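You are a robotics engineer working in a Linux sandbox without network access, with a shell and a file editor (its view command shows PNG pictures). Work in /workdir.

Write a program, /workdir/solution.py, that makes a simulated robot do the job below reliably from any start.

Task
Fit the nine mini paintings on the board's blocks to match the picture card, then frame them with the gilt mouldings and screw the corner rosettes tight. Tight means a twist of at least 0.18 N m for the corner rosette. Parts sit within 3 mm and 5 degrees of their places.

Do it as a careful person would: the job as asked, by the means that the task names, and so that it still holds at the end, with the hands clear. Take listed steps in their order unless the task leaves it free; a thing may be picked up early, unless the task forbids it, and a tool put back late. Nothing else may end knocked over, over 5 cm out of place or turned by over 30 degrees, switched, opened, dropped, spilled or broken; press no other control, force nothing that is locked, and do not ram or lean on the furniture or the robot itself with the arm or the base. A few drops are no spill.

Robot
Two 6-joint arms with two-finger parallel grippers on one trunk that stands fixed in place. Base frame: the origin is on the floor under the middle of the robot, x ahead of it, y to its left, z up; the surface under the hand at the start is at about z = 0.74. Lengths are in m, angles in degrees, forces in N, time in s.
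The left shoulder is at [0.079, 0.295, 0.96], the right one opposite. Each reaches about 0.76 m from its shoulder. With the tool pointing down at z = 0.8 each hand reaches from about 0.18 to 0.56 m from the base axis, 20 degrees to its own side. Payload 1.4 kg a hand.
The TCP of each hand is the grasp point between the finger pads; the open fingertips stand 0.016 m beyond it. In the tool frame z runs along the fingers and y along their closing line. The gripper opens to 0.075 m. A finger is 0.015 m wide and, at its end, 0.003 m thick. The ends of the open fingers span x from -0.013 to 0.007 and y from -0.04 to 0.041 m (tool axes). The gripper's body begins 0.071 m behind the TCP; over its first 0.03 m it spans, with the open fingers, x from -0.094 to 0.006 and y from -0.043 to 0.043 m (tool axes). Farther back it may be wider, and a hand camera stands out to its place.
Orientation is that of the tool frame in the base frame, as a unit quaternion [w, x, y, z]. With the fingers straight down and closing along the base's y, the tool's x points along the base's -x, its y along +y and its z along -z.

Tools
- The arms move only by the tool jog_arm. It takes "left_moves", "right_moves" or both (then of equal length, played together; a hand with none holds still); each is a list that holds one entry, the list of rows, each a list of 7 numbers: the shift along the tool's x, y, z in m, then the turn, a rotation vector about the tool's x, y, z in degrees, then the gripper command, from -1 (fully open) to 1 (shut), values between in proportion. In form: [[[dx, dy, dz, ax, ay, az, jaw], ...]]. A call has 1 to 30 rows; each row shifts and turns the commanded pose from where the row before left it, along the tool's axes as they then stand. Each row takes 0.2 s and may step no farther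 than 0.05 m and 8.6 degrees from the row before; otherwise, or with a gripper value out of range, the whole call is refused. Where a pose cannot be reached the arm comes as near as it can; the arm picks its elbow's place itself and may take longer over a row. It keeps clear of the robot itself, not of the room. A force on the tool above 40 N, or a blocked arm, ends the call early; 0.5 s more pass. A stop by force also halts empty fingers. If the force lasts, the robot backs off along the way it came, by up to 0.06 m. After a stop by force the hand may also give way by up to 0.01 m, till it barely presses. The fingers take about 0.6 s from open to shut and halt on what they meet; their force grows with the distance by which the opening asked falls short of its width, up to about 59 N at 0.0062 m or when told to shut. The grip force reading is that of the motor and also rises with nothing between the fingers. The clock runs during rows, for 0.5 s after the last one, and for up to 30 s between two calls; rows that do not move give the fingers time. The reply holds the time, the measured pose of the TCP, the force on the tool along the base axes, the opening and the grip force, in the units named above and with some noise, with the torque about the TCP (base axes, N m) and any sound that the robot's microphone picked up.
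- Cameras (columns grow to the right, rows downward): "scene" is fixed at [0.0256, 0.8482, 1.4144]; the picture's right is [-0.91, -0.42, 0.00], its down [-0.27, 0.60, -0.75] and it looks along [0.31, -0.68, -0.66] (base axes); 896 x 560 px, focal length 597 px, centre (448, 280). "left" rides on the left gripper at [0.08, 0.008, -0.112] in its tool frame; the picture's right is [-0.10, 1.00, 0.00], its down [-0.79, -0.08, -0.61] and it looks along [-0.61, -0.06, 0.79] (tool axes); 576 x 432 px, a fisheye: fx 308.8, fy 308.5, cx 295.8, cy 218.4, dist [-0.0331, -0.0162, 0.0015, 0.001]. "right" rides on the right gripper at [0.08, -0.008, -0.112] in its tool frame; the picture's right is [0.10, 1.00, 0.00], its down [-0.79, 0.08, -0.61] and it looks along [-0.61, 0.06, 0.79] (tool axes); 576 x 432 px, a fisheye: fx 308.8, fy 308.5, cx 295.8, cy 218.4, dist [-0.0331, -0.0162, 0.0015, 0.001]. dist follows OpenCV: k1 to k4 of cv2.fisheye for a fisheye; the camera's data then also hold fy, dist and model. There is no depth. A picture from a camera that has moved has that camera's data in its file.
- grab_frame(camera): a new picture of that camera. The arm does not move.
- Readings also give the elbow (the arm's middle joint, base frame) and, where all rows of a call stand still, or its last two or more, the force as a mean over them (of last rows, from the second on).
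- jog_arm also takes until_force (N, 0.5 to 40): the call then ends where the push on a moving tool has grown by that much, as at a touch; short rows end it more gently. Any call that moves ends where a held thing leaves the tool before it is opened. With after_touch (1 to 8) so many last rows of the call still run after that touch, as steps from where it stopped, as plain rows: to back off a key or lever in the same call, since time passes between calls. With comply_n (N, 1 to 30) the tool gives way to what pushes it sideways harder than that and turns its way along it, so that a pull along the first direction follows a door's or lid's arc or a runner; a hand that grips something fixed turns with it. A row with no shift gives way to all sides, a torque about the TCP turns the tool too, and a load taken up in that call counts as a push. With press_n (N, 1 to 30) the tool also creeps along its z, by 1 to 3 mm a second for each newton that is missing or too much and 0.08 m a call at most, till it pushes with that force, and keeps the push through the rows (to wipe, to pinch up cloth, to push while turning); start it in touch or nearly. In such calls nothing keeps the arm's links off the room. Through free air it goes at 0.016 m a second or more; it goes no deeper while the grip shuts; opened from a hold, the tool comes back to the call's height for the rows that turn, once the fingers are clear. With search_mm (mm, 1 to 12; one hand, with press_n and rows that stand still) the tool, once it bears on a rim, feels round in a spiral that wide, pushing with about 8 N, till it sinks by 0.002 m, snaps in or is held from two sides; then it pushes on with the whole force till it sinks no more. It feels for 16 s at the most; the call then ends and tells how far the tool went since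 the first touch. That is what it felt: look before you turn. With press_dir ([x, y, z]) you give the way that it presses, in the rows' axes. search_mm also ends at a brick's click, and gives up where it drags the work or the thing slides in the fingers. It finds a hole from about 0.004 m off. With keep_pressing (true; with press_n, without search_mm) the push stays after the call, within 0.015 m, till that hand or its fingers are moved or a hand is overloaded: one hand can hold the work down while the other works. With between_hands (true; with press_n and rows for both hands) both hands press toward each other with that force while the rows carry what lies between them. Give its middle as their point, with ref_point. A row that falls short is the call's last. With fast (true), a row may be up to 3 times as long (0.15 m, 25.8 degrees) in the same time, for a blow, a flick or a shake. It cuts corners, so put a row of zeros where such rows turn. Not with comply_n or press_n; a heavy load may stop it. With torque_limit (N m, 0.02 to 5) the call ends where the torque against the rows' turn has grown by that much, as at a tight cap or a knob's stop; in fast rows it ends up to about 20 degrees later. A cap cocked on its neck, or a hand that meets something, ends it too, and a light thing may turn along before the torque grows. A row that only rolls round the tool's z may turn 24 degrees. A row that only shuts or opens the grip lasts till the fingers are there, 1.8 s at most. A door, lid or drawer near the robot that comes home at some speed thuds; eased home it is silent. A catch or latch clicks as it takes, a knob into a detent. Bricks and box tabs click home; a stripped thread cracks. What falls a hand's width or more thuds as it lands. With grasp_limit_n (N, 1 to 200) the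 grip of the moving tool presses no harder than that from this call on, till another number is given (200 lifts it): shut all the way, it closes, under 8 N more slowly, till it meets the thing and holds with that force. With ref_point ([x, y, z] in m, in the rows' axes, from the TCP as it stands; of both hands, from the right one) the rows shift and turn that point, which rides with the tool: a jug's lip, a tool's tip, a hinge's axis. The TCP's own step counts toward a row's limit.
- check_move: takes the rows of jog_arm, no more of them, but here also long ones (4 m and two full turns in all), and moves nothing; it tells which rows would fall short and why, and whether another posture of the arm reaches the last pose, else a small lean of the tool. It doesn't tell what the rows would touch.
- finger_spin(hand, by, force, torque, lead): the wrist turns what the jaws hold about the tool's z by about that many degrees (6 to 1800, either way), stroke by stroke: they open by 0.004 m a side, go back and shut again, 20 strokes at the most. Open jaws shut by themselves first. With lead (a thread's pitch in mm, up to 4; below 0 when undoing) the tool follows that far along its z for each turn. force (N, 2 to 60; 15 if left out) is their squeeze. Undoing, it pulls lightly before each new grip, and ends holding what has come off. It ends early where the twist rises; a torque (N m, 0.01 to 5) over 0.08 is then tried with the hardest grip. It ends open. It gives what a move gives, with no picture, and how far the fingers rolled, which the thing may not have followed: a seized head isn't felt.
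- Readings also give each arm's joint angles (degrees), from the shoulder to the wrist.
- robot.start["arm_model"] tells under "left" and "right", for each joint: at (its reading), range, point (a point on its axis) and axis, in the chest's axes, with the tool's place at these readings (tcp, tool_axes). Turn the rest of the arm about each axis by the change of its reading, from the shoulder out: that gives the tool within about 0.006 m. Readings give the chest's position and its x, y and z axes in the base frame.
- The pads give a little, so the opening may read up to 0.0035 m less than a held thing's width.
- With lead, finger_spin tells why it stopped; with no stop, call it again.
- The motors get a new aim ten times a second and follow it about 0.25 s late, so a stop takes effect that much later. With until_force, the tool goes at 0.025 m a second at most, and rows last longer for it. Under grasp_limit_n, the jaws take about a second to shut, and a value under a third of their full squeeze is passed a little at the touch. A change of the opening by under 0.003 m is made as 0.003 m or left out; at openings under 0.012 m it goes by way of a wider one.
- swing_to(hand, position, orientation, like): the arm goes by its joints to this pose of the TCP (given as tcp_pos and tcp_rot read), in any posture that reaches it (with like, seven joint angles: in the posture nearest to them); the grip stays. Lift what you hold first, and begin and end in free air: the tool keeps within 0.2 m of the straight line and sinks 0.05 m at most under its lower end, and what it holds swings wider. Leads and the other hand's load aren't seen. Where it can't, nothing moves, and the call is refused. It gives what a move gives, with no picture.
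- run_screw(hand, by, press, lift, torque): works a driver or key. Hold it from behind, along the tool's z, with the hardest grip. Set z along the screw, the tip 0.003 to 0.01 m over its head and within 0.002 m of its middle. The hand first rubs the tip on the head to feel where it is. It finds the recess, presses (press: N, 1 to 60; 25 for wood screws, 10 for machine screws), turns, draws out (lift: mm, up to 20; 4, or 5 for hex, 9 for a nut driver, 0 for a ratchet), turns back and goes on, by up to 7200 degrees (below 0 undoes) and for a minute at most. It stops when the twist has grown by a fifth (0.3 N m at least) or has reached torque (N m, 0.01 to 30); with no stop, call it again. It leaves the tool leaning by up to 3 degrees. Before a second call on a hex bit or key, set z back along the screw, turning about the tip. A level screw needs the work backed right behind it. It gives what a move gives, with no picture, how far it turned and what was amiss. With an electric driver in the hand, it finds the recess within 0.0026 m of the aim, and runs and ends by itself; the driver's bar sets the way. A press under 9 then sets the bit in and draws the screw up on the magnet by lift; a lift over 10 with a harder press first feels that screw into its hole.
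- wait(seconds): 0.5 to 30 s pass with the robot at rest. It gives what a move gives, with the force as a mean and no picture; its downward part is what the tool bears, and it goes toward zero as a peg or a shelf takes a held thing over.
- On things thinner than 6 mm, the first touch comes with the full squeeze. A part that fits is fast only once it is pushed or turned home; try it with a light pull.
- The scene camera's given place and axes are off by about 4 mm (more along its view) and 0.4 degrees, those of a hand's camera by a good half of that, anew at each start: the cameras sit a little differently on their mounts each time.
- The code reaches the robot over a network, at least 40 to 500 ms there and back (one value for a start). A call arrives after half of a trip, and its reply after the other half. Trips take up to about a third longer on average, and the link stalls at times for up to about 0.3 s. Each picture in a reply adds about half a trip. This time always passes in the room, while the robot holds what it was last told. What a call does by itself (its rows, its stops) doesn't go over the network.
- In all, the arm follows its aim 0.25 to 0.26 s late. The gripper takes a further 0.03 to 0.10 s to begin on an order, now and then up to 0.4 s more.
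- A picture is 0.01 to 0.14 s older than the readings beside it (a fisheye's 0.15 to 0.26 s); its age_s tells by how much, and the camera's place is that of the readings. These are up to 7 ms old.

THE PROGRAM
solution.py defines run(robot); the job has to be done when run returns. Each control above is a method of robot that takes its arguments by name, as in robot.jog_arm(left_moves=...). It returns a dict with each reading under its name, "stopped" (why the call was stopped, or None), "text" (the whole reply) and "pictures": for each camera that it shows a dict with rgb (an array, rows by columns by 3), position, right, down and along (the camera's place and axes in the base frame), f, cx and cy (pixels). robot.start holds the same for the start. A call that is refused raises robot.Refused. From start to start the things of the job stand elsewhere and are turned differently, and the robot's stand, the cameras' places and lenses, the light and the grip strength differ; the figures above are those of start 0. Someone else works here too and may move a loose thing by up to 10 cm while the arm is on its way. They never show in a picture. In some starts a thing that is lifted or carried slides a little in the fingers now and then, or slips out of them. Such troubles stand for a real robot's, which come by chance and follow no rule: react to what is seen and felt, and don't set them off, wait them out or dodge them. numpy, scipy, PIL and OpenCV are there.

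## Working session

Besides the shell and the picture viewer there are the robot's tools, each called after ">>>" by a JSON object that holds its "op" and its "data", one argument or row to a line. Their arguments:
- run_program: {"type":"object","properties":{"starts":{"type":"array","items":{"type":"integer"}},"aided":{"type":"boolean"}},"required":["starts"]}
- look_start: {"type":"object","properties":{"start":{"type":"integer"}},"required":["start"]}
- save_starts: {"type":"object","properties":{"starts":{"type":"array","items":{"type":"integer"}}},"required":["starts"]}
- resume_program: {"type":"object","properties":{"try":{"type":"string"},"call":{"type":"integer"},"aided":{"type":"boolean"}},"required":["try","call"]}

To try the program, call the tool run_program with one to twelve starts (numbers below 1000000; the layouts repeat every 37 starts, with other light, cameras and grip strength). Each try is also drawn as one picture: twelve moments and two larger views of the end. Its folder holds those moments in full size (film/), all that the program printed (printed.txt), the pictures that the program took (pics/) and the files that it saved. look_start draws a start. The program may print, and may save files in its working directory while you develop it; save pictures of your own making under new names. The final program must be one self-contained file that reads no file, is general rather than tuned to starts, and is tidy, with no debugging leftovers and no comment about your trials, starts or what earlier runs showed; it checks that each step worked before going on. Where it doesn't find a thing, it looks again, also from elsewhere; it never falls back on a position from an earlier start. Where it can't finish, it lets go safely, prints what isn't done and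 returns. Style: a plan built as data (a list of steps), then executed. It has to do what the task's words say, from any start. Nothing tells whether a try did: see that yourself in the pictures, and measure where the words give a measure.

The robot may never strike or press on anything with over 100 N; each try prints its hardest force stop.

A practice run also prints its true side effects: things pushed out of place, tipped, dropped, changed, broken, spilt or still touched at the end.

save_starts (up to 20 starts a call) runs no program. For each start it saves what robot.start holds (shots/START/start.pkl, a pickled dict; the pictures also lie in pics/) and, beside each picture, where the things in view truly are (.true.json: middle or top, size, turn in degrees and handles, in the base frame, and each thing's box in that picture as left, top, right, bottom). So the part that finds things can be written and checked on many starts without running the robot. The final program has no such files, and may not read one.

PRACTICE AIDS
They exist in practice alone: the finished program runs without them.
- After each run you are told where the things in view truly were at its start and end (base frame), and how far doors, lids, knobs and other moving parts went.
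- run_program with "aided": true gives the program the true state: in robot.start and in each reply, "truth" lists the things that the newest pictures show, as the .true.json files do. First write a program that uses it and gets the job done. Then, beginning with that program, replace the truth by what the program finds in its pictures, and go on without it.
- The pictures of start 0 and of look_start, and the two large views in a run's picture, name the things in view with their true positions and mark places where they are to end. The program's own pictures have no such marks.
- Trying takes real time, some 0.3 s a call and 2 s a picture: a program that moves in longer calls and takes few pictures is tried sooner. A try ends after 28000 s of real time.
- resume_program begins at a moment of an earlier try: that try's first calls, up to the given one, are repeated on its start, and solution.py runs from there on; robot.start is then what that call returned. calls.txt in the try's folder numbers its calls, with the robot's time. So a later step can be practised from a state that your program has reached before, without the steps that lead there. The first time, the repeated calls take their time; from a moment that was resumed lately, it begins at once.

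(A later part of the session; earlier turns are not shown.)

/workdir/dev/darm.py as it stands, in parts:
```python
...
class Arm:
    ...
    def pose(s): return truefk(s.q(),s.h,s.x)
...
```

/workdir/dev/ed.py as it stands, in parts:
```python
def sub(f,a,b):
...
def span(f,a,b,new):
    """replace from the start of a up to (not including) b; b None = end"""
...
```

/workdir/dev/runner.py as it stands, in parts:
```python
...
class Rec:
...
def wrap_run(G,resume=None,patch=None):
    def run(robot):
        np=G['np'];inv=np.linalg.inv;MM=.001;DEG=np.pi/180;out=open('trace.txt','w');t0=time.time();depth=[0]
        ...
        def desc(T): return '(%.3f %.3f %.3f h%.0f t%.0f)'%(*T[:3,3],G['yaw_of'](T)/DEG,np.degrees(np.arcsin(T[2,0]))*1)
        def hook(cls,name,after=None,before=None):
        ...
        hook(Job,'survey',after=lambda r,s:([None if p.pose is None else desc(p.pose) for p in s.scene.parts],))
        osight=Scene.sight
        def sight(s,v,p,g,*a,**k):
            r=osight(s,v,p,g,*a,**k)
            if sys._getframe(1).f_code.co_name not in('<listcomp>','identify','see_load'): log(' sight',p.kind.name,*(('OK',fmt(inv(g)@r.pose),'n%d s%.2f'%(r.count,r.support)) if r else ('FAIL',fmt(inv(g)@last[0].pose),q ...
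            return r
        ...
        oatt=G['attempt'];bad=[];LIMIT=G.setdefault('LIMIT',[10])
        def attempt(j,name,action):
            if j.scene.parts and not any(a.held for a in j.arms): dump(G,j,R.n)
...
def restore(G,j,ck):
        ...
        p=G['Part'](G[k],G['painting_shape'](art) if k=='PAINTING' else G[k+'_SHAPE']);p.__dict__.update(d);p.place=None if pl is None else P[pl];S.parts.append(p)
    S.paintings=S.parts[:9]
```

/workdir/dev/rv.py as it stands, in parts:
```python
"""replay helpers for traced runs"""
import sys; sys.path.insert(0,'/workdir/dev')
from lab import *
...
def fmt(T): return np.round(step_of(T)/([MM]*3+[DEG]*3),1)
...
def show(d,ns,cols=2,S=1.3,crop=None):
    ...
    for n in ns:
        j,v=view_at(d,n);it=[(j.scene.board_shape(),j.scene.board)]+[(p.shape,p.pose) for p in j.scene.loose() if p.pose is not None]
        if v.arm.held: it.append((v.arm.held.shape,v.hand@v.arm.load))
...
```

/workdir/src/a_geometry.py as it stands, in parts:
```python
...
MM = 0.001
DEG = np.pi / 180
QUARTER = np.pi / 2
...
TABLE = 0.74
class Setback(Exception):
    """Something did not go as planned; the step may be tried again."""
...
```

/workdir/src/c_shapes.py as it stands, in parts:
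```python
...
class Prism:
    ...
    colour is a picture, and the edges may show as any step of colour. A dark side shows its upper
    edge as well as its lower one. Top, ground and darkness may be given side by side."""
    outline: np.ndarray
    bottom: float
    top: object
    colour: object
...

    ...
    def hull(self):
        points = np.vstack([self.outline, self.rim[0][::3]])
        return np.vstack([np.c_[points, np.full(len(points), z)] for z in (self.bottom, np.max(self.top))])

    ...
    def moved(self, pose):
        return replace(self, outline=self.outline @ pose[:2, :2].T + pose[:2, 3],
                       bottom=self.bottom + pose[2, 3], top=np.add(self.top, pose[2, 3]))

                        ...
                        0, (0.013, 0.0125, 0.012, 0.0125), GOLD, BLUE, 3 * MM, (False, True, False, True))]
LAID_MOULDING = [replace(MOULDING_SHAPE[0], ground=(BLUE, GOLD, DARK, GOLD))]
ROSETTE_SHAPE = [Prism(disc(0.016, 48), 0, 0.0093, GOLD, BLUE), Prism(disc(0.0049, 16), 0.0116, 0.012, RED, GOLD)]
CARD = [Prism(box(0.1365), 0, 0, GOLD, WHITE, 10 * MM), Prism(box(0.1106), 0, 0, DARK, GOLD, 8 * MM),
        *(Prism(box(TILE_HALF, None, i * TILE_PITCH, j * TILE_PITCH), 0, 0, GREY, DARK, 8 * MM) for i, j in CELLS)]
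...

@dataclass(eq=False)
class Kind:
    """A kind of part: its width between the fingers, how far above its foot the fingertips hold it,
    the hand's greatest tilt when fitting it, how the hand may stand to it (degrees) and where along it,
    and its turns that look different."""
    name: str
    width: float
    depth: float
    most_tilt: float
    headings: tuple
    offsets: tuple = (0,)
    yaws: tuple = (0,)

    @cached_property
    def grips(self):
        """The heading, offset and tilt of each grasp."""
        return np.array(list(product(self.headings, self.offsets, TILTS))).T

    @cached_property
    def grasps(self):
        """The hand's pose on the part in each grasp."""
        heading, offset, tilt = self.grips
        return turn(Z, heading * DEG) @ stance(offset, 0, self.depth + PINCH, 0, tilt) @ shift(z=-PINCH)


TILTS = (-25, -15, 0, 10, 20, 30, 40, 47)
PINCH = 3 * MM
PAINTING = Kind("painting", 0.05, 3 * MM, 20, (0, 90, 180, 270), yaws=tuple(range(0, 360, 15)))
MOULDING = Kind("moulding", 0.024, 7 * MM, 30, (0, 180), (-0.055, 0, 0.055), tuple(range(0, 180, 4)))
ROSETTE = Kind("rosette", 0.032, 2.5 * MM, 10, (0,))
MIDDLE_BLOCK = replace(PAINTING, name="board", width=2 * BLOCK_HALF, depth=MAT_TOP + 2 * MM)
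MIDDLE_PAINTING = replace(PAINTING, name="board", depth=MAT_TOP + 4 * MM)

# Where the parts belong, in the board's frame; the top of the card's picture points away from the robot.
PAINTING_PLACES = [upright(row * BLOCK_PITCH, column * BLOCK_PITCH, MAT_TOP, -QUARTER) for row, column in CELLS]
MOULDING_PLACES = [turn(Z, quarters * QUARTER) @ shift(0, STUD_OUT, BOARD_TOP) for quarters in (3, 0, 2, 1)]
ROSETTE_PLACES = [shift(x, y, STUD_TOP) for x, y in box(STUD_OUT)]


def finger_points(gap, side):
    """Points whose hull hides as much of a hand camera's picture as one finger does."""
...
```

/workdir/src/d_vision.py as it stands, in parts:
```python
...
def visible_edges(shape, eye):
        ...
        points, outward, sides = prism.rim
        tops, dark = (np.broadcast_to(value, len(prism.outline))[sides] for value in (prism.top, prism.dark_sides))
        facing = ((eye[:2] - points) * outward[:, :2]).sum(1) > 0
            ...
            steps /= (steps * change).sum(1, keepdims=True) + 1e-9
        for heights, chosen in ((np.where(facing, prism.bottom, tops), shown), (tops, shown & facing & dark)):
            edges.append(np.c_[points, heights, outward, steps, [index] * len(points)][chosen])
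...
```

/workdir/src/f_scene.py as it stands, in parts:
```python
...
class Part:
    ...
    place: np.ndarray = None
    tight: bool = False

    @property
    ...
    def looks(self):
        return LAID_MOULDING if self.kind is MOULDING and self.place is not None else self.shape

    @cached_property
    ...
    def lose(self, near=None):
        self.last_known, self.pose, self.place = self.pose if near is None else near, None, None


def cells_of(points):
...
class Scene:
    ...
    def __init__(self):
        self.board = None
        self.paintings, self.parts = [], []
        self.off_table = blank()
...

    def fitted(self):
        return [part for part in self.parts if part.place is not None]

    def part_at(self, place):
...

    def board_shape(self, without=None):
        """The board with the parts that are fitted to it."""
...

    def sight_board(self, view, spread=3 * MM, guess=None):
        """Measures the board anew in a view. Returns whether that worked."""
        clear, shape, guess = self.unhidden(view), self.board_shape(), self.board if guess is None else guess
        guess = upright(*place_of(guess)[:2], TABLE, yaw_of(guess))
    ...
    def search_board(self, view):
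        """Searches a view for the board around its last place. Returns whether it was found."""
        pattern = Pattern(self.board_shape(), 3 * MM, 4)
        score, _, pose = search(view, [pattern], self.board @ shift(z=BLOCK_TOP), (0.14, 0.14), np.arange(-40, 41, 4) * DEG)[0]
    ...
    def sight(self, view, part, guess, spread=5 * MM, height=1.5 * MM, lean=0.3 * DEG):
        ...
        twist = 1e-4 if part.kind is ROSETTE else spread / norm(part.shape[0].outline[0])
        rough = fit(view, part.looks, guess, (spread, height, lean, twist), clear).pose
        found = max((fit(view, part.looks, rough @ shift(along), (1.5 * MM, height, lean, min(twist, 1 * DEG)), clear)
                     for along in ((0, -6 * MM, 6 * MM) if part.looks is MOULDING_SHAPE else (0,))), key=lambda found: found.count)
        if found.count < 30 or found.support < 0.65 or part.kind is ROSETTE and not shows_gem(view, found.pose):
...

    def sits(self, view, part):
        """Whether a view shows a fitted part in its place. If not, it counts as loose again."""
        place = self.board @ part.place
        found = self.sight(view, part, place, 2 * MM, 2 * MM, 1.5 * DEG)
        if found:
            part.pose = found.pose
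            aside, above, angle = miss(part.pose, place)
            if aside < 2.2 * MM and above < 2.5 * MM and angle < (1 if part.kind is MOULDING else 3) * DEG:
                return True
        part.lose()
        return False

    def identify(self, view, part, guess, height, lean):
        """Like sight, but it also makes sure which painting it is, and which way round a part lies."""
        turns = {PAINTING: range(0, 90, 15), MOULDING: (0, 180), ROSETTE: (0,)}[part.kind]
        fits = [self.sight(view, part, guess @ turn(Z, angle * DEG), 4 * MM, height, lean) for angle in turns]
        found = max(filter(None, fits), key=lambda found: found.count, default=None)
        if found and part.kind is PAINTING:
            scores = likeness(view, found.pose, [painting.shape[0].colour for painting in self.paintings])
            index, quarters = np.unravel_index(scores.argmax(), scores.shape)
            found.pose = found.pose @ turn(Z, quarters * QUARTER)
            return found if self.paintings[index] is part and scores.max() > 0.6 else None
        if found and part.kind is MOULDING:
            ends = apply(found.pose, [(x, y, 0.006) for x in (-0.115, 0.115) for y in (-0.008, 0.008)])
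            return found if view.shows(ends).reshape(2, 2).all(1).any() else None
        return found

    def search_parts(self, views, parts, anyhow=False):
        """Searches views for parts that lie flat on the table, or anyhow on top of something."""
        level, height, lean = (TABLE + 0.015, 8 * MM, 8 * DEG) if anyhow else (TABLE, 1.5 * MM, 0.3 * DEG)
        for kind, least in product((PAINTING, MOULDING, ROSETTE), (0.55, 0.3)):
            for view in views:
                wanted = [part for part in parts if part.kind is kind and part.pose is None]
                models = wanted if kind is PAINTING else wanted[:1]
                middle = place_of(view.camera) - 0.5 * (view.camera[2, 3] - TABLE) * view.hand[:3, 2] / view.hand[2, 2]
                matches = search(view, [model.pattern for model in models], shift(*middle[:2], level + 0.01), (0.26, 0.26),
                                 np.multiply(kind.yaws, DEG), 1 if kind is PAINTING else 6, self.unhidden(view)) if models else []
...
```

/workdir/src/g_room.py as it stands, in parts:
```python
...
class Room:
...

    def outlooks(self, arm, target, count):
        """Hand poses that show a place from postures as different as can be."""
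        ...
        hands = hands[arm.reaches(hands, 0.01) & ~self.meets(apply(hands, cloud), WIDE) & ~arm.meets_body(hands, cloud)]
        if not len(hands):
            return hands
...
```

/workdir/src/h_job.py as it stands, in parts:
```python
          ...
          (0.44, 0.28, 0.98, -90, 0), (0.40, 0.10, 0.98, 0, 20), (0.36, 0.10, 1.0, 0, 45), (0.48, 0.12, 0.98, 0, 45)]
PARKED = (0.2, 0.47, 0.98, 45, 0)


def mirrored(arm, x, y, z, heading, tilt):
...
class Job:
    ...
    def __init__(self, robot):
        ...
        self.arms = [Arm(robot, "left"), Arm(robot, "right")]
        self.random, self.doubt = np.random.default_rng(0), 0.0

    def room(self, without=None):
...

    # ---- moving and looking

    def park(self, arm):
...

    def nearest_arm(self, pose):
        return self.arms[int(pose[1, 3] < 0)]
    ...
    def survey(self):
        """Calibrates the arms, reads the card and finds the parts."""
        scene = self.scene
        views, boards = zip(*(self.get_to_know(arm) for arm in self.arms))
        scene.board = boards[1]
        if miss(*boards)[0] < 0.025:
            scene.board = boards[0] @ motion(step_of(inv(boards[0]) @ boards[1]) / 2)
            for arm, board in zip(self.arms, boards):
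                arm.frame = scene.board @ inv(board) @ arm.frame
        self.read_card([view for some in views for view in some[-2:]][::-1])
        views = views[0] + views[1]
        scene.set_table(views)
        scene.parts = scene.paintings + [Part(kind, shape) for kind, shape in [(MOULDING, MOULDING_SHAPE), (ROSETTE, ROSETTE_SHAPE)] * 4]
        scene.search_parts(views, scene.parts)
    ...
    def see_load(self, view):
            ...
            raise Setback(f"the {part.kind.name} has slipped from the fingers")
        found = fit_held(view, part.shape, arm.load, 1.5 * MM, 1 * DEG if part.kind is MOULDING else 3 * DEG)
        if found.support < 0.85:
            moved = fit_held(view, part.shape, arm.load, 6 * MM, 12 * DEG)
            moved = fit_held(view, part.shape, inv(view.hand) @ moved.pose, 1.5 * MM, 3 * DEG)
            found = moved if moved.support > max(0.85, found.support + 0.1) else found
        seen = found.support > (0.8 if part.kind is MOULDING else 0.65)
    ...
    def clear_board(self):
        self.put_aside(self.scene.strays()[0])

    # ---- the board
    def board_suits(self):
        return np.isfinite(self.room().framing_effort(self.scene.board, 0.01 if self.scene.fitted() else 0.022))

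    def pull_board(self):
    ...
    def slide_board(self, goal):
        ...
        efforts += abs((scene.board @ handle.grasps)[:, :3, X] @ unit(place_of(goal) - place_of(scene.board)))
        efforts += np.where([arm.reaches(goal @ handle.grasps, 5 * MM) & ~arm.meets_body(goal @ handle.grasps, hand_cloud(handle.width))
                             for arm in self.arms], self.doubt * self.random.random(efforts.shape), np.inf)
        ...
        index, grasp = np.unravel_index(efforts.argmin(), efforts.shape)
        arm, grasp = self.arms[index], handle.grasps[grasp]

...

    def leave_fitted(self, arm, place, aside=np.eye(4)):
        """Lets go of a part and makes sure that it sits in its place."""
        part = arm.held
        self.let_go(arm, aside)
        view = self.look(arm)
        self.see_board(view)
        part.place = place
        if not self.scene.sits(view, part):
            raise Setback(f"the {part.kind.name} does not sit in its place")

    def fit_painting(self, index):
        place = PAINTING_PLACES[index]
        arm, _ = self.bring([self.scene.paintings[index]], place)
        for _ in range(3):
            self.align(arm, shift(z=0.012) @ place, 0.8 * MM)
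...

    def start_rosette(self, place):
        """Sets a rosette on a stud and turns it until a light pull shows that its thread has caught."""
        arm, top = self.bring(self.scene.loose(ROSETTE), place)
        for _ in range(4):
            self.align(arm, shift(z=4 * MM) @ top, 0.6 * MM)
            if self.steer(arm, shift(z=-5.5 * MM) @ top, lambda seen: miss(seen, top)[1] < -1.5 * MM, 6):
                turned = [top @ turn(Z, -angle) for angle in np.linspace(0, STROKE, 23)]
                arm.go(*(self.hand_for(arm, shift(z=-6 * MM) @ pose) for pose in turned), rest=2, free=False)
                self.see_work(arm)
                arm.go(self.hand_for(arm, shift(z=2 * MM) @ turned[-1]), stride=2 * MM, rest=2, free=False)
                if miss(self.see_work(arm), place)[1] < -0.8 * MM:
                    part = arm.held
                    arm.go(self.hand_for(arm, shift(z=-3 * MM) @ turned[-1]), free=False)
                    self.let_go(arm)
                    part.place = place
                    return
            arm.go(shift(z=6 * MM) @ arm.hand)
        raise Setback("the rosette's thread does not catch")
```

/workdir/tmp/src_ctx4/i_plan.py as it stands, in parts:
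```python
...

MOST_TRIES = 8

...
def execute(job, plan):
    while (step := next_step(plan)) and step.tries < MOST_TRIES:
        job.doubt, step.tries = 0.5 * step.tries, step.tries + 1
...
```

View /workdir/tmp/a.png

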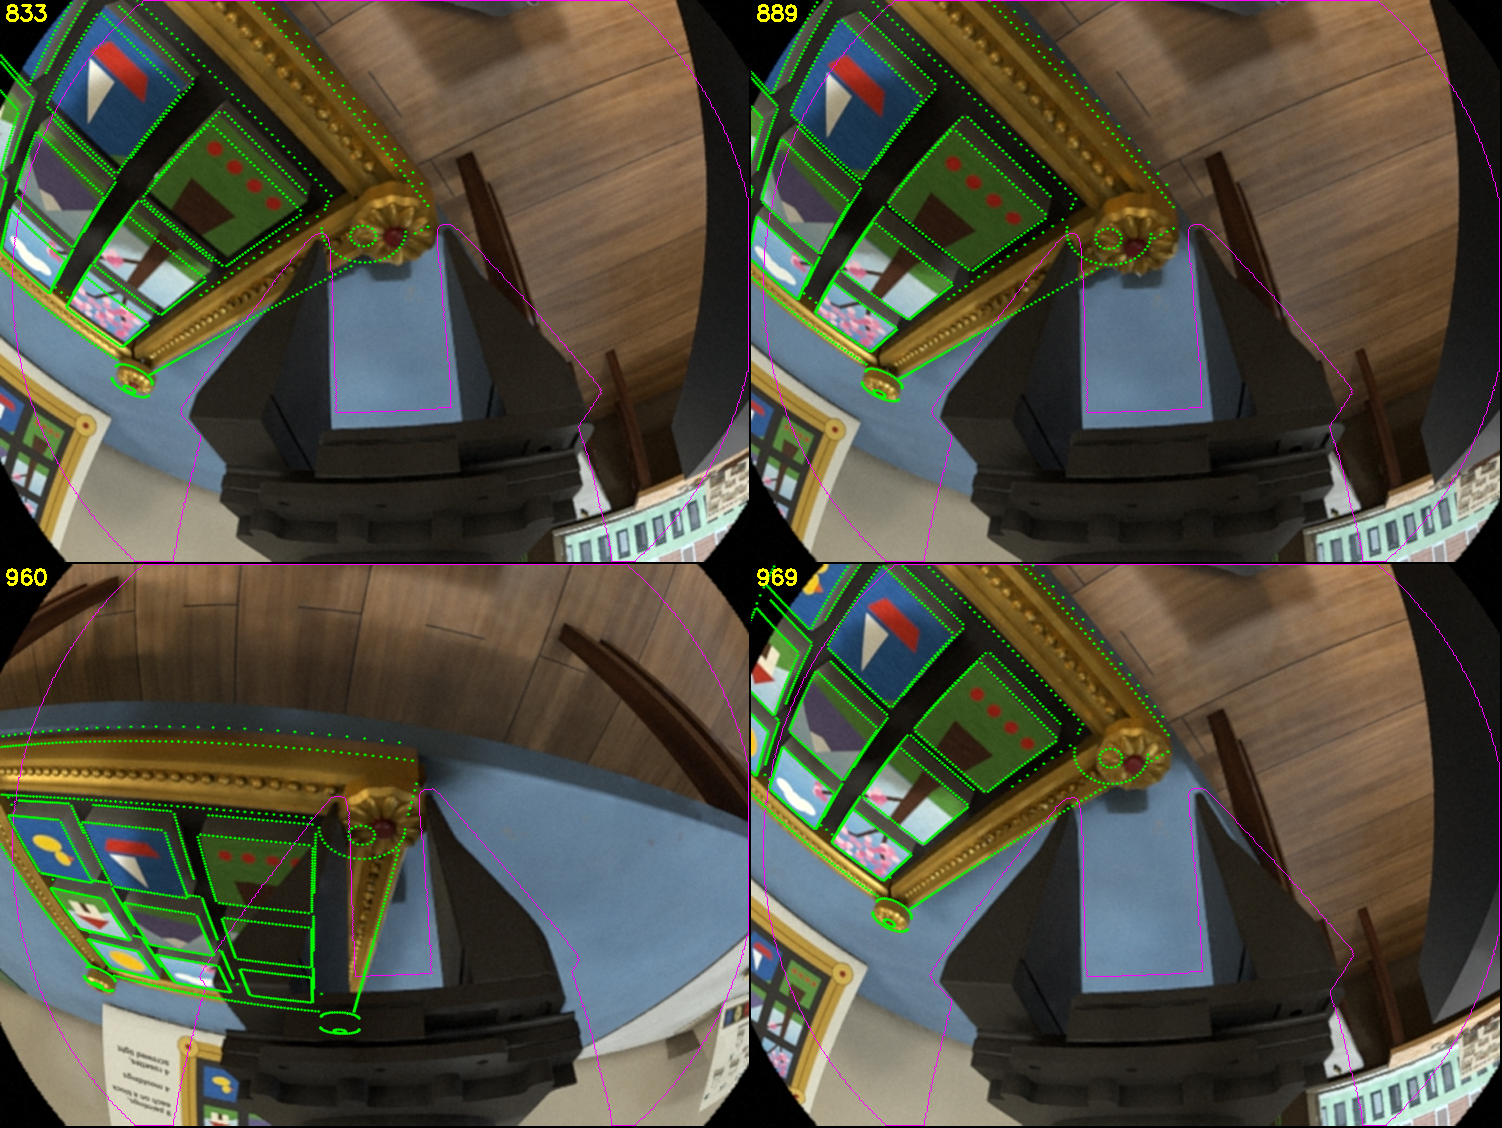

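```bash
cd /workdir && cp -r src tmp/src_ctx5 && cat > tmp/e1.py <<'EOF'
import sys; sys.path.insert(0,'/workdir/dev')
from ed import *
f='src/c_shapes.py'
sub(f,"Top, ground and darkness may be given side by side.","Heights, ground and darkness may be given side by side.")
sub(f,"    bottom: float\n","    bottom: object\n")
sub(f,"for z in (self.bottom, np.max(self.top))])","for z in (np.min(self.bottom), np.max(self.top))])")
sub(f,"bottom=self.bottom + pose[2, 3], top","bottom=np.add(self.bottom, pose[2, 3]), top")
sub(f,"""LAID_MOULDING = [replace(MOULDING_SHAPE[0], ground=(BLUE, GOLD, DARK, GOLD))]
ROSETTE_SHAPE = [Prism(disc(0.016, 48), 0, 0.0093, GOLD, BLUE), Prism(disc(0.0049, 16), 0.0116, 0.012, RED, GOLD)]
""","""LAID_MOULDING = [replace(MOULDING_SHAPE[0], bottom=(-0.009, 0, MAT_TOP - BOARD_TOP, 0), ground=(BLUE, GOLD, DARK, GOLD))]
OUTER_EDGE, INNER_EDGE = ([replace(LAID_MOULDING[0], ground=ground)] for ground in ((BLUE, GOLD, GOLD, GOLD), (GOLD, GOLD, DARK, GOLD)))
ROSETTE_SHAPE = [Prism(disc(0.016, 48), 0, 0.0093, GOLD, BLUE), Prism(disc(0.0049, 16), 0.0116, 0.012, RED, GOLD)]
SET_ROSETTE = [replace(ROSETTE_SHAPE[0], ground=GOLD)]
GEM = [replace(ROSETTE_SHAPE[1], outline=disc(0.0049, 32))]
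""")
sub(f,"""MIDDLE_BLOCK =""","""NUDGE = replace(MOULDING, width=0, depth=3 * MM)
MIDDLE_BLOCK =""")
sub(f,"ROSETTE_PLACES = [shift(x, y, STUD_TOP) for x, y in box(STUD_OUT)]\n","ROSETTE_PLACES = [shift(x, y, STUD_TOP) for x, y in box(STUD_OUT)]\nSUNK, SEATED = -1.5 * MM, -8 * MM  # a rosette's height over its place when on its stud, and when screwed home\n")

f='src/d_vision.py'
sub(f,"""        tops, dark = (np.broadcast_to(value, len(prism.outline))[sides] for value in (prism.top, prism.dark_sides))""",
"""        bottoms, tops, dark = (np.broadcast_to(value, len(prism.outline))[sides] for value in (prism.bottom, prism.top, prism.dark_sides))""")
sub(f,"np.where(facing, prism.bottom, tops)","np.where(facing, bottoms, tops)")

f='src/f_scene.py'
sub(f,"""    tight: bool = False
""","""    checked: bool = False
    tight: bool = False
""")
sub(f,"""        return LAID_MOULDING if self.kind is MOULDING and self.place is not None else self.shape
""","""        return self.shape if self.place is None else {MOULDING: LAID_MOULDING, ROSETTE: SET_ROSETTE}.get(self.kind, self.shape)
""")
sub(f,"""        self.last_known, self.pose, self.place = self.pose if near is None else near, None, None
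""","""        self.last_known, self.pose, self.place = self.pose if near is None else near, None, None
        self.checked = self.tight = False
""")
sub(f,"        self.board = None\n","        self.board = self.board_home = None\n")
sub(f,"""    def fitted(self):
        return [part for part in self.parts if part.place is not None]
""","""    def fitted(self, kind=None):
        return [part for part in self.parts if part.place is not None and kind in (None, part.kind)]

    def is_complete(self):
        return not self.loose() and all(part.tight for part in self.fitted(ROSETTE))

    def rosettes_on(self, moulding):
        return [part for part in self.fitted(ROSETTE) if miss(part.place, moulding.place)[0] < 0.15]

    def place_near(self, part):
        \"\"\"The free place that a loose part has all but reached, or None.\"\"\"
        places = {MOULDING: MOULDING_PLACES, ROSETTE: ROSETTE_PLACES}.get(part.kind) or [PAINTING_PLACES[self.paintings.index(part)]]
        for place in places:
            aside, above, angle = miss(part.pose, self.board @ place)
            if not self.part_at(place) and aside < 8 * MM and above < 5 * MM and (part.kind is ROSETTE or angle < 6 * DEG):
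                return place
        return None

    def doubt_all(self):
        for part in self.parts:
            part.checked = False
""")
span(f,"    def board_shape(self, without=None):","    def sight_board(","""    def shape_of(self, parts):
        \"\"\"Some fitted parts as one shape, in the board's frame.\"\"\"
        return [prism.moved(levelled(inv(self.board) @ part.pose)) for part in parts for prism in part.looks]

""")
sub(f,"self.unhidden(view), self.board_shape(), self.board","self.unhidden(view), BOARD + self.shape_of(self.fitted()), self.board")
sub(f,"Pattern(self.board_shape(), 3 * MM, 4)","Pattern(BOARD + self.shape_of(self.fitted()), 3 * MM, 4)")
sub(f,"rough = fit(view, part.looks, guess,","rough = fit(view, part.shape, guess,")
sub(f,"found = max((fit(view, part.looks, rough","found = max((fit(view, part.shape, rough")
sub(f,"if part.looks is MOULDING_SHAPE else","if part.kind is MOULDING else")
span(f,"    def sits(self, view, part):","    def identify(","""    def sits(self, view, part):
        \"\"\"Whether a view shows a fitted painting on its block, or a rosette far enough down its stud.\"\"\"
        place = self.board @ part.place
        if part.kind is PAINTING:
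            found = self.sight(view, part, place, 2 * MM, 2 * MM, 1.5 * DEG)
            good = found and self.recognise(view, found) is part and np.less(miss(found.pose, place), (2.2 * MM, 2.5 * MM, 3 * DEG)).all()
        else:
            spread = np.diag([1 * MM, 1 * MM, 4 * MM, 1e-3, 1e-3, 1e-3])
            found = fit_within(view, GEM, place @ shift(z=-5 * MM), spread, view.clear)
            aside, above, _ = miss(found.pose, place)
            good = found.support > 0.65 and shows_gem(view, found.pose) and aside < 2.5 * MM and above < (SEATED + 3 * MM if part.tight else 0)
        if good:
            part.pose = found.pose
        return bool(good)

    def gaps(self, view, part):
        \"\"\"How far outward of its place each end of a laid moulding lies, or None. It goes by
        the paintings and by the edge that the moulding turns away from the camera.\"\"\"
        clear = view.without([rosette.hull for rosette in self.fitted(ROSETTE)])
        board = fit(view, self.shape_of(self.fitted(PAINTING)), self.board, (1.5 * MM, 1.5 * MM, 0.3 * DEG, 0.5 * DEG), clear).pose
        place = board @ part.place
        edge = INNER_EDGE if place_of(inv(place) @ view.camera)[Y] > 0 else OUTER_EDGE
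        found = fit(view, edge, place, (3 * MM, 1e-5, 1e-5, 1.2 * DEG), clear)
        if found.count < 35 or found.support < 0.7:
            return None
        part.pose = self.board @ inv(board) @ found.pose
        return apply(inv(place) @ found.pose, [(-0.1, 0, 0), (0.1, 0, 0)])[:, Y]

    def recognise(self, view, found):
        \"\"\"Which painting a fit shows, or None. It turns the fit upright.\"\"\"
        scores = likeness(view, found.pose, [painting.shape[0].colour for painting in self.paintings])
        index, quarters = np.unravel_index(scores.argmax(), scores.shape)
        found.pose = found.pose @ turn(Z, quarters * QUARTER)
        return self.paintings[index] if scores.max() > 0.6 else None

""")
span(f,"            scores = likeness(view, found.pose, [painting.shape[0].colour for painting in self.paintings])\n            index, quarters = np.unravel_index(scores.argmax(), scores.shape)\n            found.pose = found.pose @ turn(Z, quarters * QUARTER)\n            return found if","        if found and part.kind is MOULDING:","""            return found if self.recognise(view, found) is part else None
""")

f='src/g_room.py'
span(f,"    def outlooks(","        if not len(hands):","""    def viewpoints(self, arm, target):
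        \"\"\"The free hand poses from which a place can be seen.\"\"\"
        heading, tilt, height = np.array(list(product(range(-180, 180, 15), (-10, 5, 20, 35), (0.09, 0.14, 0.22)))).T
        hands = stance(*place_of(target)[:2], TABLE, heading, tilt) @ shift(0.02, 0, height)
        cloud = hand_cloud(FULLY_OPEN)
        return hands[arm.reaches(hands, 0.01) & ~self.meets(apply(hands, cloud), WIDE) & ~arm.meets_body(hands, cloud)]

    def view_efforts(self, view, hands, part):
        \"\"\"How poorly a fitted part and the paintings would show with a view's hand in these poses.\"\"\"
        x, y, z = place_of(inv(part.pose) @ hands @ view.arm.mount()).T
        off = (x, abs(y) - 0.11, z - 0.22, 0.05 * (y < 0)) if part.kind is MOULDING else (np.hypot(x, y) - 0.1, z - 0.2)
        paintings = place_of(self.scene.board @ PAINTING_PLACES)
        return (10 * norm(off, axis=0) - 4 * view.shows(part.hull, hands).mean(1) - 1.5 * view.shows(paintings, hands).mean(1)
                + 0.15 * norm(view.arm.solve(hands)[0] - view.arm.joints, axis=1))

    def outlooks(self, arm, target, count):
        \"\"\"Hand poses that show a place from postures as different as can be.\"\"\"
        hands = self.viewpoints(arm, target)
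""")

f='src/h_job.py'
sub(f,"""PARKED = (0.2, 0.47, 0.98, 45, 0)
""","""PARKED = (0.2, 0.47, 0.98, 45, 0)
MOST_STROKES, TWIST_RISE, TIGHT = 16, 0.15, 0.38  # twists in N m; TIGHT leaves room for the reading's error
""")
sub(f,"""        self.random, self.doubt = np.random.default_rng(0), 0.0
""","""        self.first_views = [View(arm, robot.start["pictures"][arm.name]) for arm in self.arms]
        self.random, self.doubt = np.random.default_rng(0), 0.0
""")
sub(f,"""    # ---- moving and looking
""","""    def choose(self, efforts, otherwise):
        \"\"\"The index of the least effort; the more often a step has failed, the more chance has a say.\"\"\"
        if not np.isfinite(efforts).any():
            raise Setback(otherwise)
        return np.unravel_index((efforts + self.doubt * self.random.random(np.shape(efforts))).argmin(), np.shape(efforts))

    # ---- moving and looking
""")
sub(f,"""    def nearest_arm(""","""    def look_at(self, part):
        \"\"\"Looks at a fitted part from where it shows well, and measures the board.\"\"\"
        room, choices, efforts = self.room(), [], []
        for view in self.first_views:
            hands = room.viewpoints(view.arm, part.pose)
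            if len(hands):
                choices += [(view.arm, hand) for hand in hands]
                efforts += list(room.view_efforts(view, hands, part))
        arm, hand = choices[self.choose(efforts, "there is nowhere to look from")[0]]
        arm.opening = FULLY_OPEN
        view = self.look_from(arm, hand)
        self.see_board(view)
        return view

    def nearest_arm(""")
sub(f,"        self.read_card([view for some","        scene.board_home = scene.board\n        self.read_card([view for some")
sub(f,"""        found = fit_held(view, part.shape, arm.load, 1.5 * MM, 1 * DEG if part.kind is MOULDING else 3 * DEG)
        if found.support < 0.85:
            moved = fit_held(view, part.shape, arm.load, 6 * MM, 12 * DEG)
            moved = fit_held(view, part.shape, inv(view.hand) @ moved.pose, 1.5 * MM, 3 * DEG)
""","""        shape = GEM if part.kind is ROSETTE and self.scene.over_board(view.hand) else part.shape
        found = fit_held(view, shape, arm.load, 1.5 * MM, 3 * DEG if shape is part.shape and part.kind is not MOULDING else 1 * DEG)
        if found.support < 0.85 and shape is not GEM:
            moved = fit_held(view, shape, arm.load, 6 * MM, 12 * DEG)
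            moved = fit_held(view, shape, inv(view.hand) @ moved.pose, 1.5 * MM, 3 * DEG)
""")
sub(f,"""        self.put_aside(self.scene.strays()[0])
""","""        \"\"\"Takes a stray part off the board, unless it proves to sit in its place.\"\"\"
        part = self.scene.strays()[0]
        part.place = self.scene.place_near(part)
        if part.place is None or not self.is_home(part):
            part.place = None
            self.put_aside(part)
""")
sub(f,"""        return np.isfinite(self.room().framing_effort(self.scene.board, 0.01 if self.scene.fitted() else 0.022))
""","""        scene = self.scene
        return scene.is_complete() or np.isfinite(self.room().framing_effort(scene.board, 0.01 if scene.fitted() else 0.022))

    def board_is_back(self):
        aside, _, angle = miss(self.scene.board, self.scene.board_home)
        return aside < 0.025 and angle < 12 * DEG

    def return_board(self):
        self.scene.doubt_all()
        self.slide_board(self.scene.board_home)
""")
span(f,"        efforts += np.where([arm.reaches(goal @ handle.grasps","        arm, grasp = self.arms[index], handle.grasps[grasp]","""        efforts += self.room().efforts(handle, goal[None], fingers=False)[0]
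        index, grasp = self.choose(efforts, "the board is out of reach")
""")
span(f,"    def leave_fitted(","    def fit_painting(","""    def leave_fitted(self, arm, place, aside=np.eye(4)):
        \"\"\"Lets go of a part and makes sure that it sits in its place.\"\"\"
        part = arm.held
        self.let_go(arm, aside)
        part.place, part.pose = place, self.scene.board @ place
        view = self.look(arm)
        if not self.scene.sight_board(view) or part.kind is MOULDING or not self.scene.sits(view, part):
            self.check(part)

""")
s=open('/workdir/'+f).read()
s=s[:s.index("    def start_rosette(")]+'''    def start_rosette(self, place):
        """Sets a rosette on a stud and turns it until a light pull shows that its thread has caught."""
        self.scene.doubt_all()
        arm, top = self.bring(self.scene.loose(ROSETTE), place)
        for _ in range(4):
            self.align(arm, shift(z=5 * MM) @ top, 0.6 * MM)
            if self.steer(arm, shift(z=-5.5 * MM) @ top, lambda seen: miss(seen, top)[1] < SUNK, 6):
                turned = top @ turn(Z, np.linspace(0, -STROKE, 25))
                arm.go(*self.hand_for(arm, shift(z=-6 * MM) @ turned), rest=2, free=False)
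                pressed = arm.hand
                arm.go(shift(z=3.5 * MM) @ pressed, stride=2 * MM, rest=2, free=False)
                if miss(arm.hand, pressed)[1] < 2 * MM:
                    return self.leave_fitted(arm, place)
            arm.go(shift(z=6 * MM) @ arm.hand)
        raise Setback("the rosette's thread does not catch")

    def twist(self, arm, hands):
        """Turns the gripped rosette along these hand poses. Returns whether it has become tight."""
        with suppress(Setback):
            arm.go(*hands, free=False, torque_limit=TWIST_RISE)
            return False
        centre = shift(*place_of(arm.hand))
        for hand in centre @ turn(Z, np.arange(-2, -21, -2) * DEG) @ inv(centre) @ arm.hand:
            arm.go(hand, rest=3, free=False)
            if arm.torque[Z] > TIGHT:
                return True
        return False

    def tighten(self, place):
        """Screws a started rosette down, stroke by stroke, until it resists enough."""
        scene, part = self.scene, self.scene.part_at(place)
        scene.doubt_all()
        heading, index, grasp = self.choose(self.room(part).fitting(ROSETTE, scene.board @ place)[1], "the rosette is out of reach")
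        arm, over = self.arms[index], shift(z=6 * MM)
        stroke = shift(z=SEATED + 1.5 * MM) @ HEADINGS[heading] @ turn(Z, np.linspace(0, -STROKE, 25)) @ ROSETTE.grasps[grasp]
        arm.opening = ROSETTE.width + 0.012
        self.travel(arm, shift(z=0.025) @ scene.board @ place @ stroke[0])
        for count in range(MOST_STROKES):
            view = self.look(arm)
            self.see_board(view, 0.02)
            if not scene.sits(view, part):
                self.check(part)
                raise Setback("the rosette is not where the hand expects it")
            hands = upright(*place_of(part.pose)[:2], (scene.board @ place)[2, 3], yaw_of(scene.board)) @ stroke
            arm.go(*[over @ hands[0]] * (count == 0), hands[0], stride=6 * MM, rest=2)
            arm.settle(hands[0], 1.2 * MM, 2)
            arm.grip(0)
            if abs(arm.gap - ROSETTE.width + 1.5 * MM) > 2.5 * MM:
                raise Setback("the fingers did not close on the rosette")
            part.tight = self.twist(arm, shift(z=-1 * MM) @ hands[1:])
            arm.go(arm.hand, free=False)
            arm.grip(ROSETTE.width + 0.012)
            if part.tight:
                return arm.go(shift(z=HOVER) @ arm.hand, stride=0.01, free=False)
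            arm.go(over @ arm.hand, over @ hands[0], rest=2)
        raise Setback("the rosette does not get tight")

    # ---- checking

    def nudge(self, part):
        """Pushes a moulding home from outside with the shut fingers."""
        scene, outside, inside = self.scene, part.place @ shift(0, 0.03), part.place @ shift(0, 0.014)
        index, grasp = self.choose(self.room().efforts(NUDGE, (scene.board @ outside)[None])[0], "the moulding is out of reach")
        arm, grasp = self.arms[index], NUDGE.grasps[grasp]
        arm.opening = 0
        self.see_board(self.look_from(arm, shift(z=HOVER) @ scene.board @ outside @ grasp), 0.02)
        start = scene.board @ outside @ grasp
        if not self.lower(arm, start, 4 * MM):
            raise Setback("the fingers met something")
        arm.go(scene.board @ inside @ grasp, stride=3 * MM, rest=2, free=False)
        arm.go(start, shift(z=HOVER) @ start, stride=0.01, free=False)

    def is_home(self, part):
        """Looks, if need be from several sides, whether a part sits in its place; nudges a moulding that has crept out."""
        for count in range(4):
            view = self.look_at(part)
            if part.kind is not MOULDING and self.scene.sits(view, part):
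                return True
            if part.kind is MOULDING and (gaps := self.scene.gaps(view, part)) is not None:
                if gaps.max() > (1.3 + 0.3 * count) * MM:
                    self.nudge(part)
                    continue
                if gaps.min() > -2 * MM:
                    return True
            self.doubt += 1
        return False

    def check(self, part):
        """A part that does not sit in its place counts as loose again, unless rosettes hold it."""
        part.checked = self.is_home(part)
        if not part.checked:
            if part.kind is not MOULDING or not self.scene.rosettes_on(part):
                part.lose()
            raise Setback(f"the {part.kind.name} does not sit in its place")
'''
open('/workdir/'+f,'w').write(s)

f='src/i_plan.py'
span(f,"@dataclass(eq=False)\nclass Step","def attempt(",'''@dataclass(eq=False)
class Step:
    """A step of the plan. Steps of one stage may be taken in any order; a step that comes undone is taken again.
    The job ends when a vital step has failed too often."""
    stage: int
    name: str
    action: object
    is_done: object
    vital: bool = True
    failures: int = 0


def make_plan(job):
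    scene = job.scene

    def each(stage, name, places, action, is_done, vital=True):
        return [Step(stage, f"{name} {number}", partial(action, place), partial(is_done, place), vital)
                for number, place in enumerate(places, 1)]

    def check(place):
        job.check(scene.part_at(place))

    def has(quality):
        return lambda place: getattr(scene.part_at(place), quality, False)

    return [Step(0, "read the card and find the parts", job.survey, lambda: scene.parts),
            Step(1, "find lost parts", job.find_lost, lambda: all(part.pose is not None for part in scene.parts)),
            Step(2, "clear the board", job.clear_board, lambda: not scene.strays()),
            Step(3, "bring the board within reach", job.pull_board, job.board_suits),
            *each(4, "fit painting", PAINTING_PLACES, job.fit_painting, scene.part_at),
            *each(5, "lay moulding", MOULDING_PLACES, job.lay_moulding, scene.part_at),
            *each(6, "start rosette", ROSETTE_PLACES, job.start_rosette, scene.part_at),
            *each(7, "check moulding", MOULDING_PLACES, check, has("checked"), vital=False),
            *each(8, "tighten rosette", ROSETTE_PLACES, job.tighten, has("tight")),
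            Step(9, "slide the board back", job.return_board, job.board_is_back, vital=False),
            *each(10, "check painting", PAINTING_PLACES, check, has("checked"), vital=False),
            *each(10, "check rosette", ROSETTE_PLACES, check, has("checked"), vital=False)]


def next_step(plan):
    """Of the earliest stage's steps that are still to do, the one that has failed least; or None."""
    for _, steps in groupby(plan, key=lambda step: step.stage):
        waiting = [step for step in steps if (step.vital or step.failures < MOST_FAILURES / 2) and not step.is_done()]
        if waiting:
            return min(waiting, key=lambda step: step.failures)
    return None


''')
sub(f,"MOST_TRIES = 8","MOST_FAILURES = 8")
span(f,"    while (step := next_step(plan))","def run(",'''    while (step := next_step(plan)) and step.failures < MOST_FAILURES:
        job.doubt = 0.5 * step.failures
        if not attempt(job, step.name, step.action) and not any(attempt(job, "recover", job.recover) for _ in range(5)):
            break
        step.failures += not step.is_done()


''')
f='src/h_job.py'
sub(f,"""    def fit_painting(self, index):
        place = PAINTING_PLACES[index]
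        arm, _ = self.bring([self.scene.paintings[index]], place)
""","""    def fit_painting(self, place):
        arm, _ = self.bring([part for part, its in zip(self.scene.paintings, PAINTING_PLACES) if its is place], place)
""")
sub('dev/rv.py',"j.scene.board_shape()","BOARD+j.scene.shape_of(j.scene.fitted())")
f='dev/runner.py'
sub(f,"        osight=Scene.sight\n","""        hook(Job,'nudge',before=lambda s,p:());hook(Job,'twist',after=lambda r,s,a,h:(r,fmt(inv(h[-1])@a.hand),'T',a.torque[2],'F',a.force,'gap',a.gap))
        hook(Job,'look_at',after=lambda r,s,p:(r.arm.name,desc(r.hand),'eye',fmt(inv(p.pose)@r.camera)[:3].round(),q()))
        hook(Scene,'gaps',after=lambda r,s,v,p:(None if r is None else r/MM,q()))
        hook(Scene,'sits',after=lambda r,s,v,p:(r,fmt(inv(s.board@p.place)@last[0].pose),q(),'B',fmt(s.board)[[0,1,2,5]]))
        osight=Scene.sight
""")
sub(f,"not in('<listcomp>','identify','see_load')","not in('<listcomp>','identify','see_load','sits')")
sub(f,"    S.paintings=S.parts[:9]\n","""    S.paintings=S.parts[:9]
    if S.board_home is None: S.board_home=G['upright'](.48,.03,.74,.3)
""")
EOF
python tmp/e1.py && python dev/build.py dev /workdir/runs/022_start9/ck/829.pkl && cat dev/tr.sh; grep -n "survey\|slide_board" runs/019_start9/trace.txt | cut -c1-140
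```

```text
1832 lines
#!/bin/bash
# tr.sh RUN FROM TO : compact trace
awk -v a=${2:-0} -v b=${3:-99999} '$1>=a && $1<=b' /workdir/runs/$1/trace.txt | sed -E 's/^ *([0-9]+) +[0-9.]+ /\1/; s/ +/ /g; s/\[ /[/g; s/ \]/]/g; s/ real [0-9]+ cpu [0-9]+//' | cut -c1-${4:-150}
4:  62   80.6  survey ['(0.563 0.302 0.737 h-34 t0)', '(0.368 0.293 0.741 h3 t-0)', '(0.425 0.481 0.741 h-86 t-0)', '(0.648 0.293 0.738 h3 t
6:  62   80.6  slide_board (0.439 -0.010 0.740 h-0 t0) (0.390 -0.020 0.740 h0 t0)
8:  75  131.8  slide_board (0.394 -0.020 0.741 h1 t-0)
```

>>> {"op": "resume_program", "data": {
  "try": "runs/022_start9",
  "call": 829,
  "aided": true
}}

```text
start 9: the program ran to its end; ended at 2847 s after 912 calls; force stops 0; side effects: none; picture: runs/025_start9/film.png
truly, at the start (base frame, m): mounting board middle [0.449, -0.011, 0.757], turned -91.0 degrees; mini painting middle [0.576, 0.299, 0.746], turned -34.0 degrees; mini painting middle [0.382, 0.293, 0.746], turned 3.0 degrees; mini painting middle [0.438, 0.479, 0.746], turned -87.0 degrees; mini painting middle [0.661, 0.288, 0.746], turned 3.0 degrees; mini painting middle [0.481, 0.346, 0.746], turned -46.0 degrees; mini painting middle [0.647, 0.014, 0.746], turned 53.0 degrees; mini painting middle [0.65, 0.412, 0.746], turned 102.0 degrees; mini painting middle [0.527, 0.186, 0.746], turned 73.0 degrees; mini painting middle [0.614, 0.179, 0.746], turned -19.0 degrees; gilt moulding middle [0.503, -0.201, 0.747], turned 0.0 degrees; gilt moulding middle [0.468, -0.254, 0.747], turned 178.0 degrees; gilt moulding middle [0.515, -0.308, 0.747], turned 177.0 degrees; gilt moulding middle [0.469, -0.362, 0.747], turned 1.0 degrees; corner rosette middle [0.365, -0.459, 0.746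], turned -125.0 degrees; corner rosette middle [0.469, -0.43, 0.746], turned 6.0 degrees
truly, at the end (base frame, m): mounting board middle [0.419, -0.003, 0.757], turned -87.0 degrees; mini painting middle [0.482, 0.066, 0.762], turned -86.0 degrees; mini painting middle [0.486, 0.0, 0.762], turned -87.0 degrees; mini painting middle [0.488, -0.066, 0.762], turned -87.0 degrees; mini painting middle [0.417, 0.063, 0.762], turned -87.0 degrees; mini painting middle [0.419, -0.003, 0.762], turned -87.0 degrees; mini painting middle [0.422, -0.069, 0.762], turned -86.0 degrees; mini painting middle [0.351, 0.06, 0.762], turned -88.0 degrees; mini painting middle [0.353, -0.006, 0.762], turned -88.0 degrees; mini painting middle [0.356, -0.072, 0.762], turned -87.0 degrees; gilt moulding middle [0.431, -0.13, 0.759], turned 2.0 degrees; gilt moulding middle [0.305, -0.009, 0.759], turned -87.0 degrees; gilt moulding middle [0.413, 0.111, 0.759], turned -177.0 degrees; gilt moulding middle [0.632, 0.034, 0.747], turned 106.0 degrees; corner rosette middle [0.529, 0.117, 0.776], turned 84.0 degrees; corner rosette middle [0.299, 0.107, 0.772], turned 118.0 degrees
check moulding 3: the moulding does not sit in its place
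check moulding 3: the moulding does not sit in its place
check moulding 3: the moulding does not sit in its place
check moulding 3: the moulding does not sit in its place
check moulding 1: the moulding does not sit in its place
check moulding 1: the moulding does not sit in its place
check moulding 1: the moulding does not sit in its place
check moulding 1: the board is not where it was
check rosette 1: the rosette does not sit in its place
bring the board within reach: the board did not come along
bring the board within reach: the board is not where it was
dev stop
```

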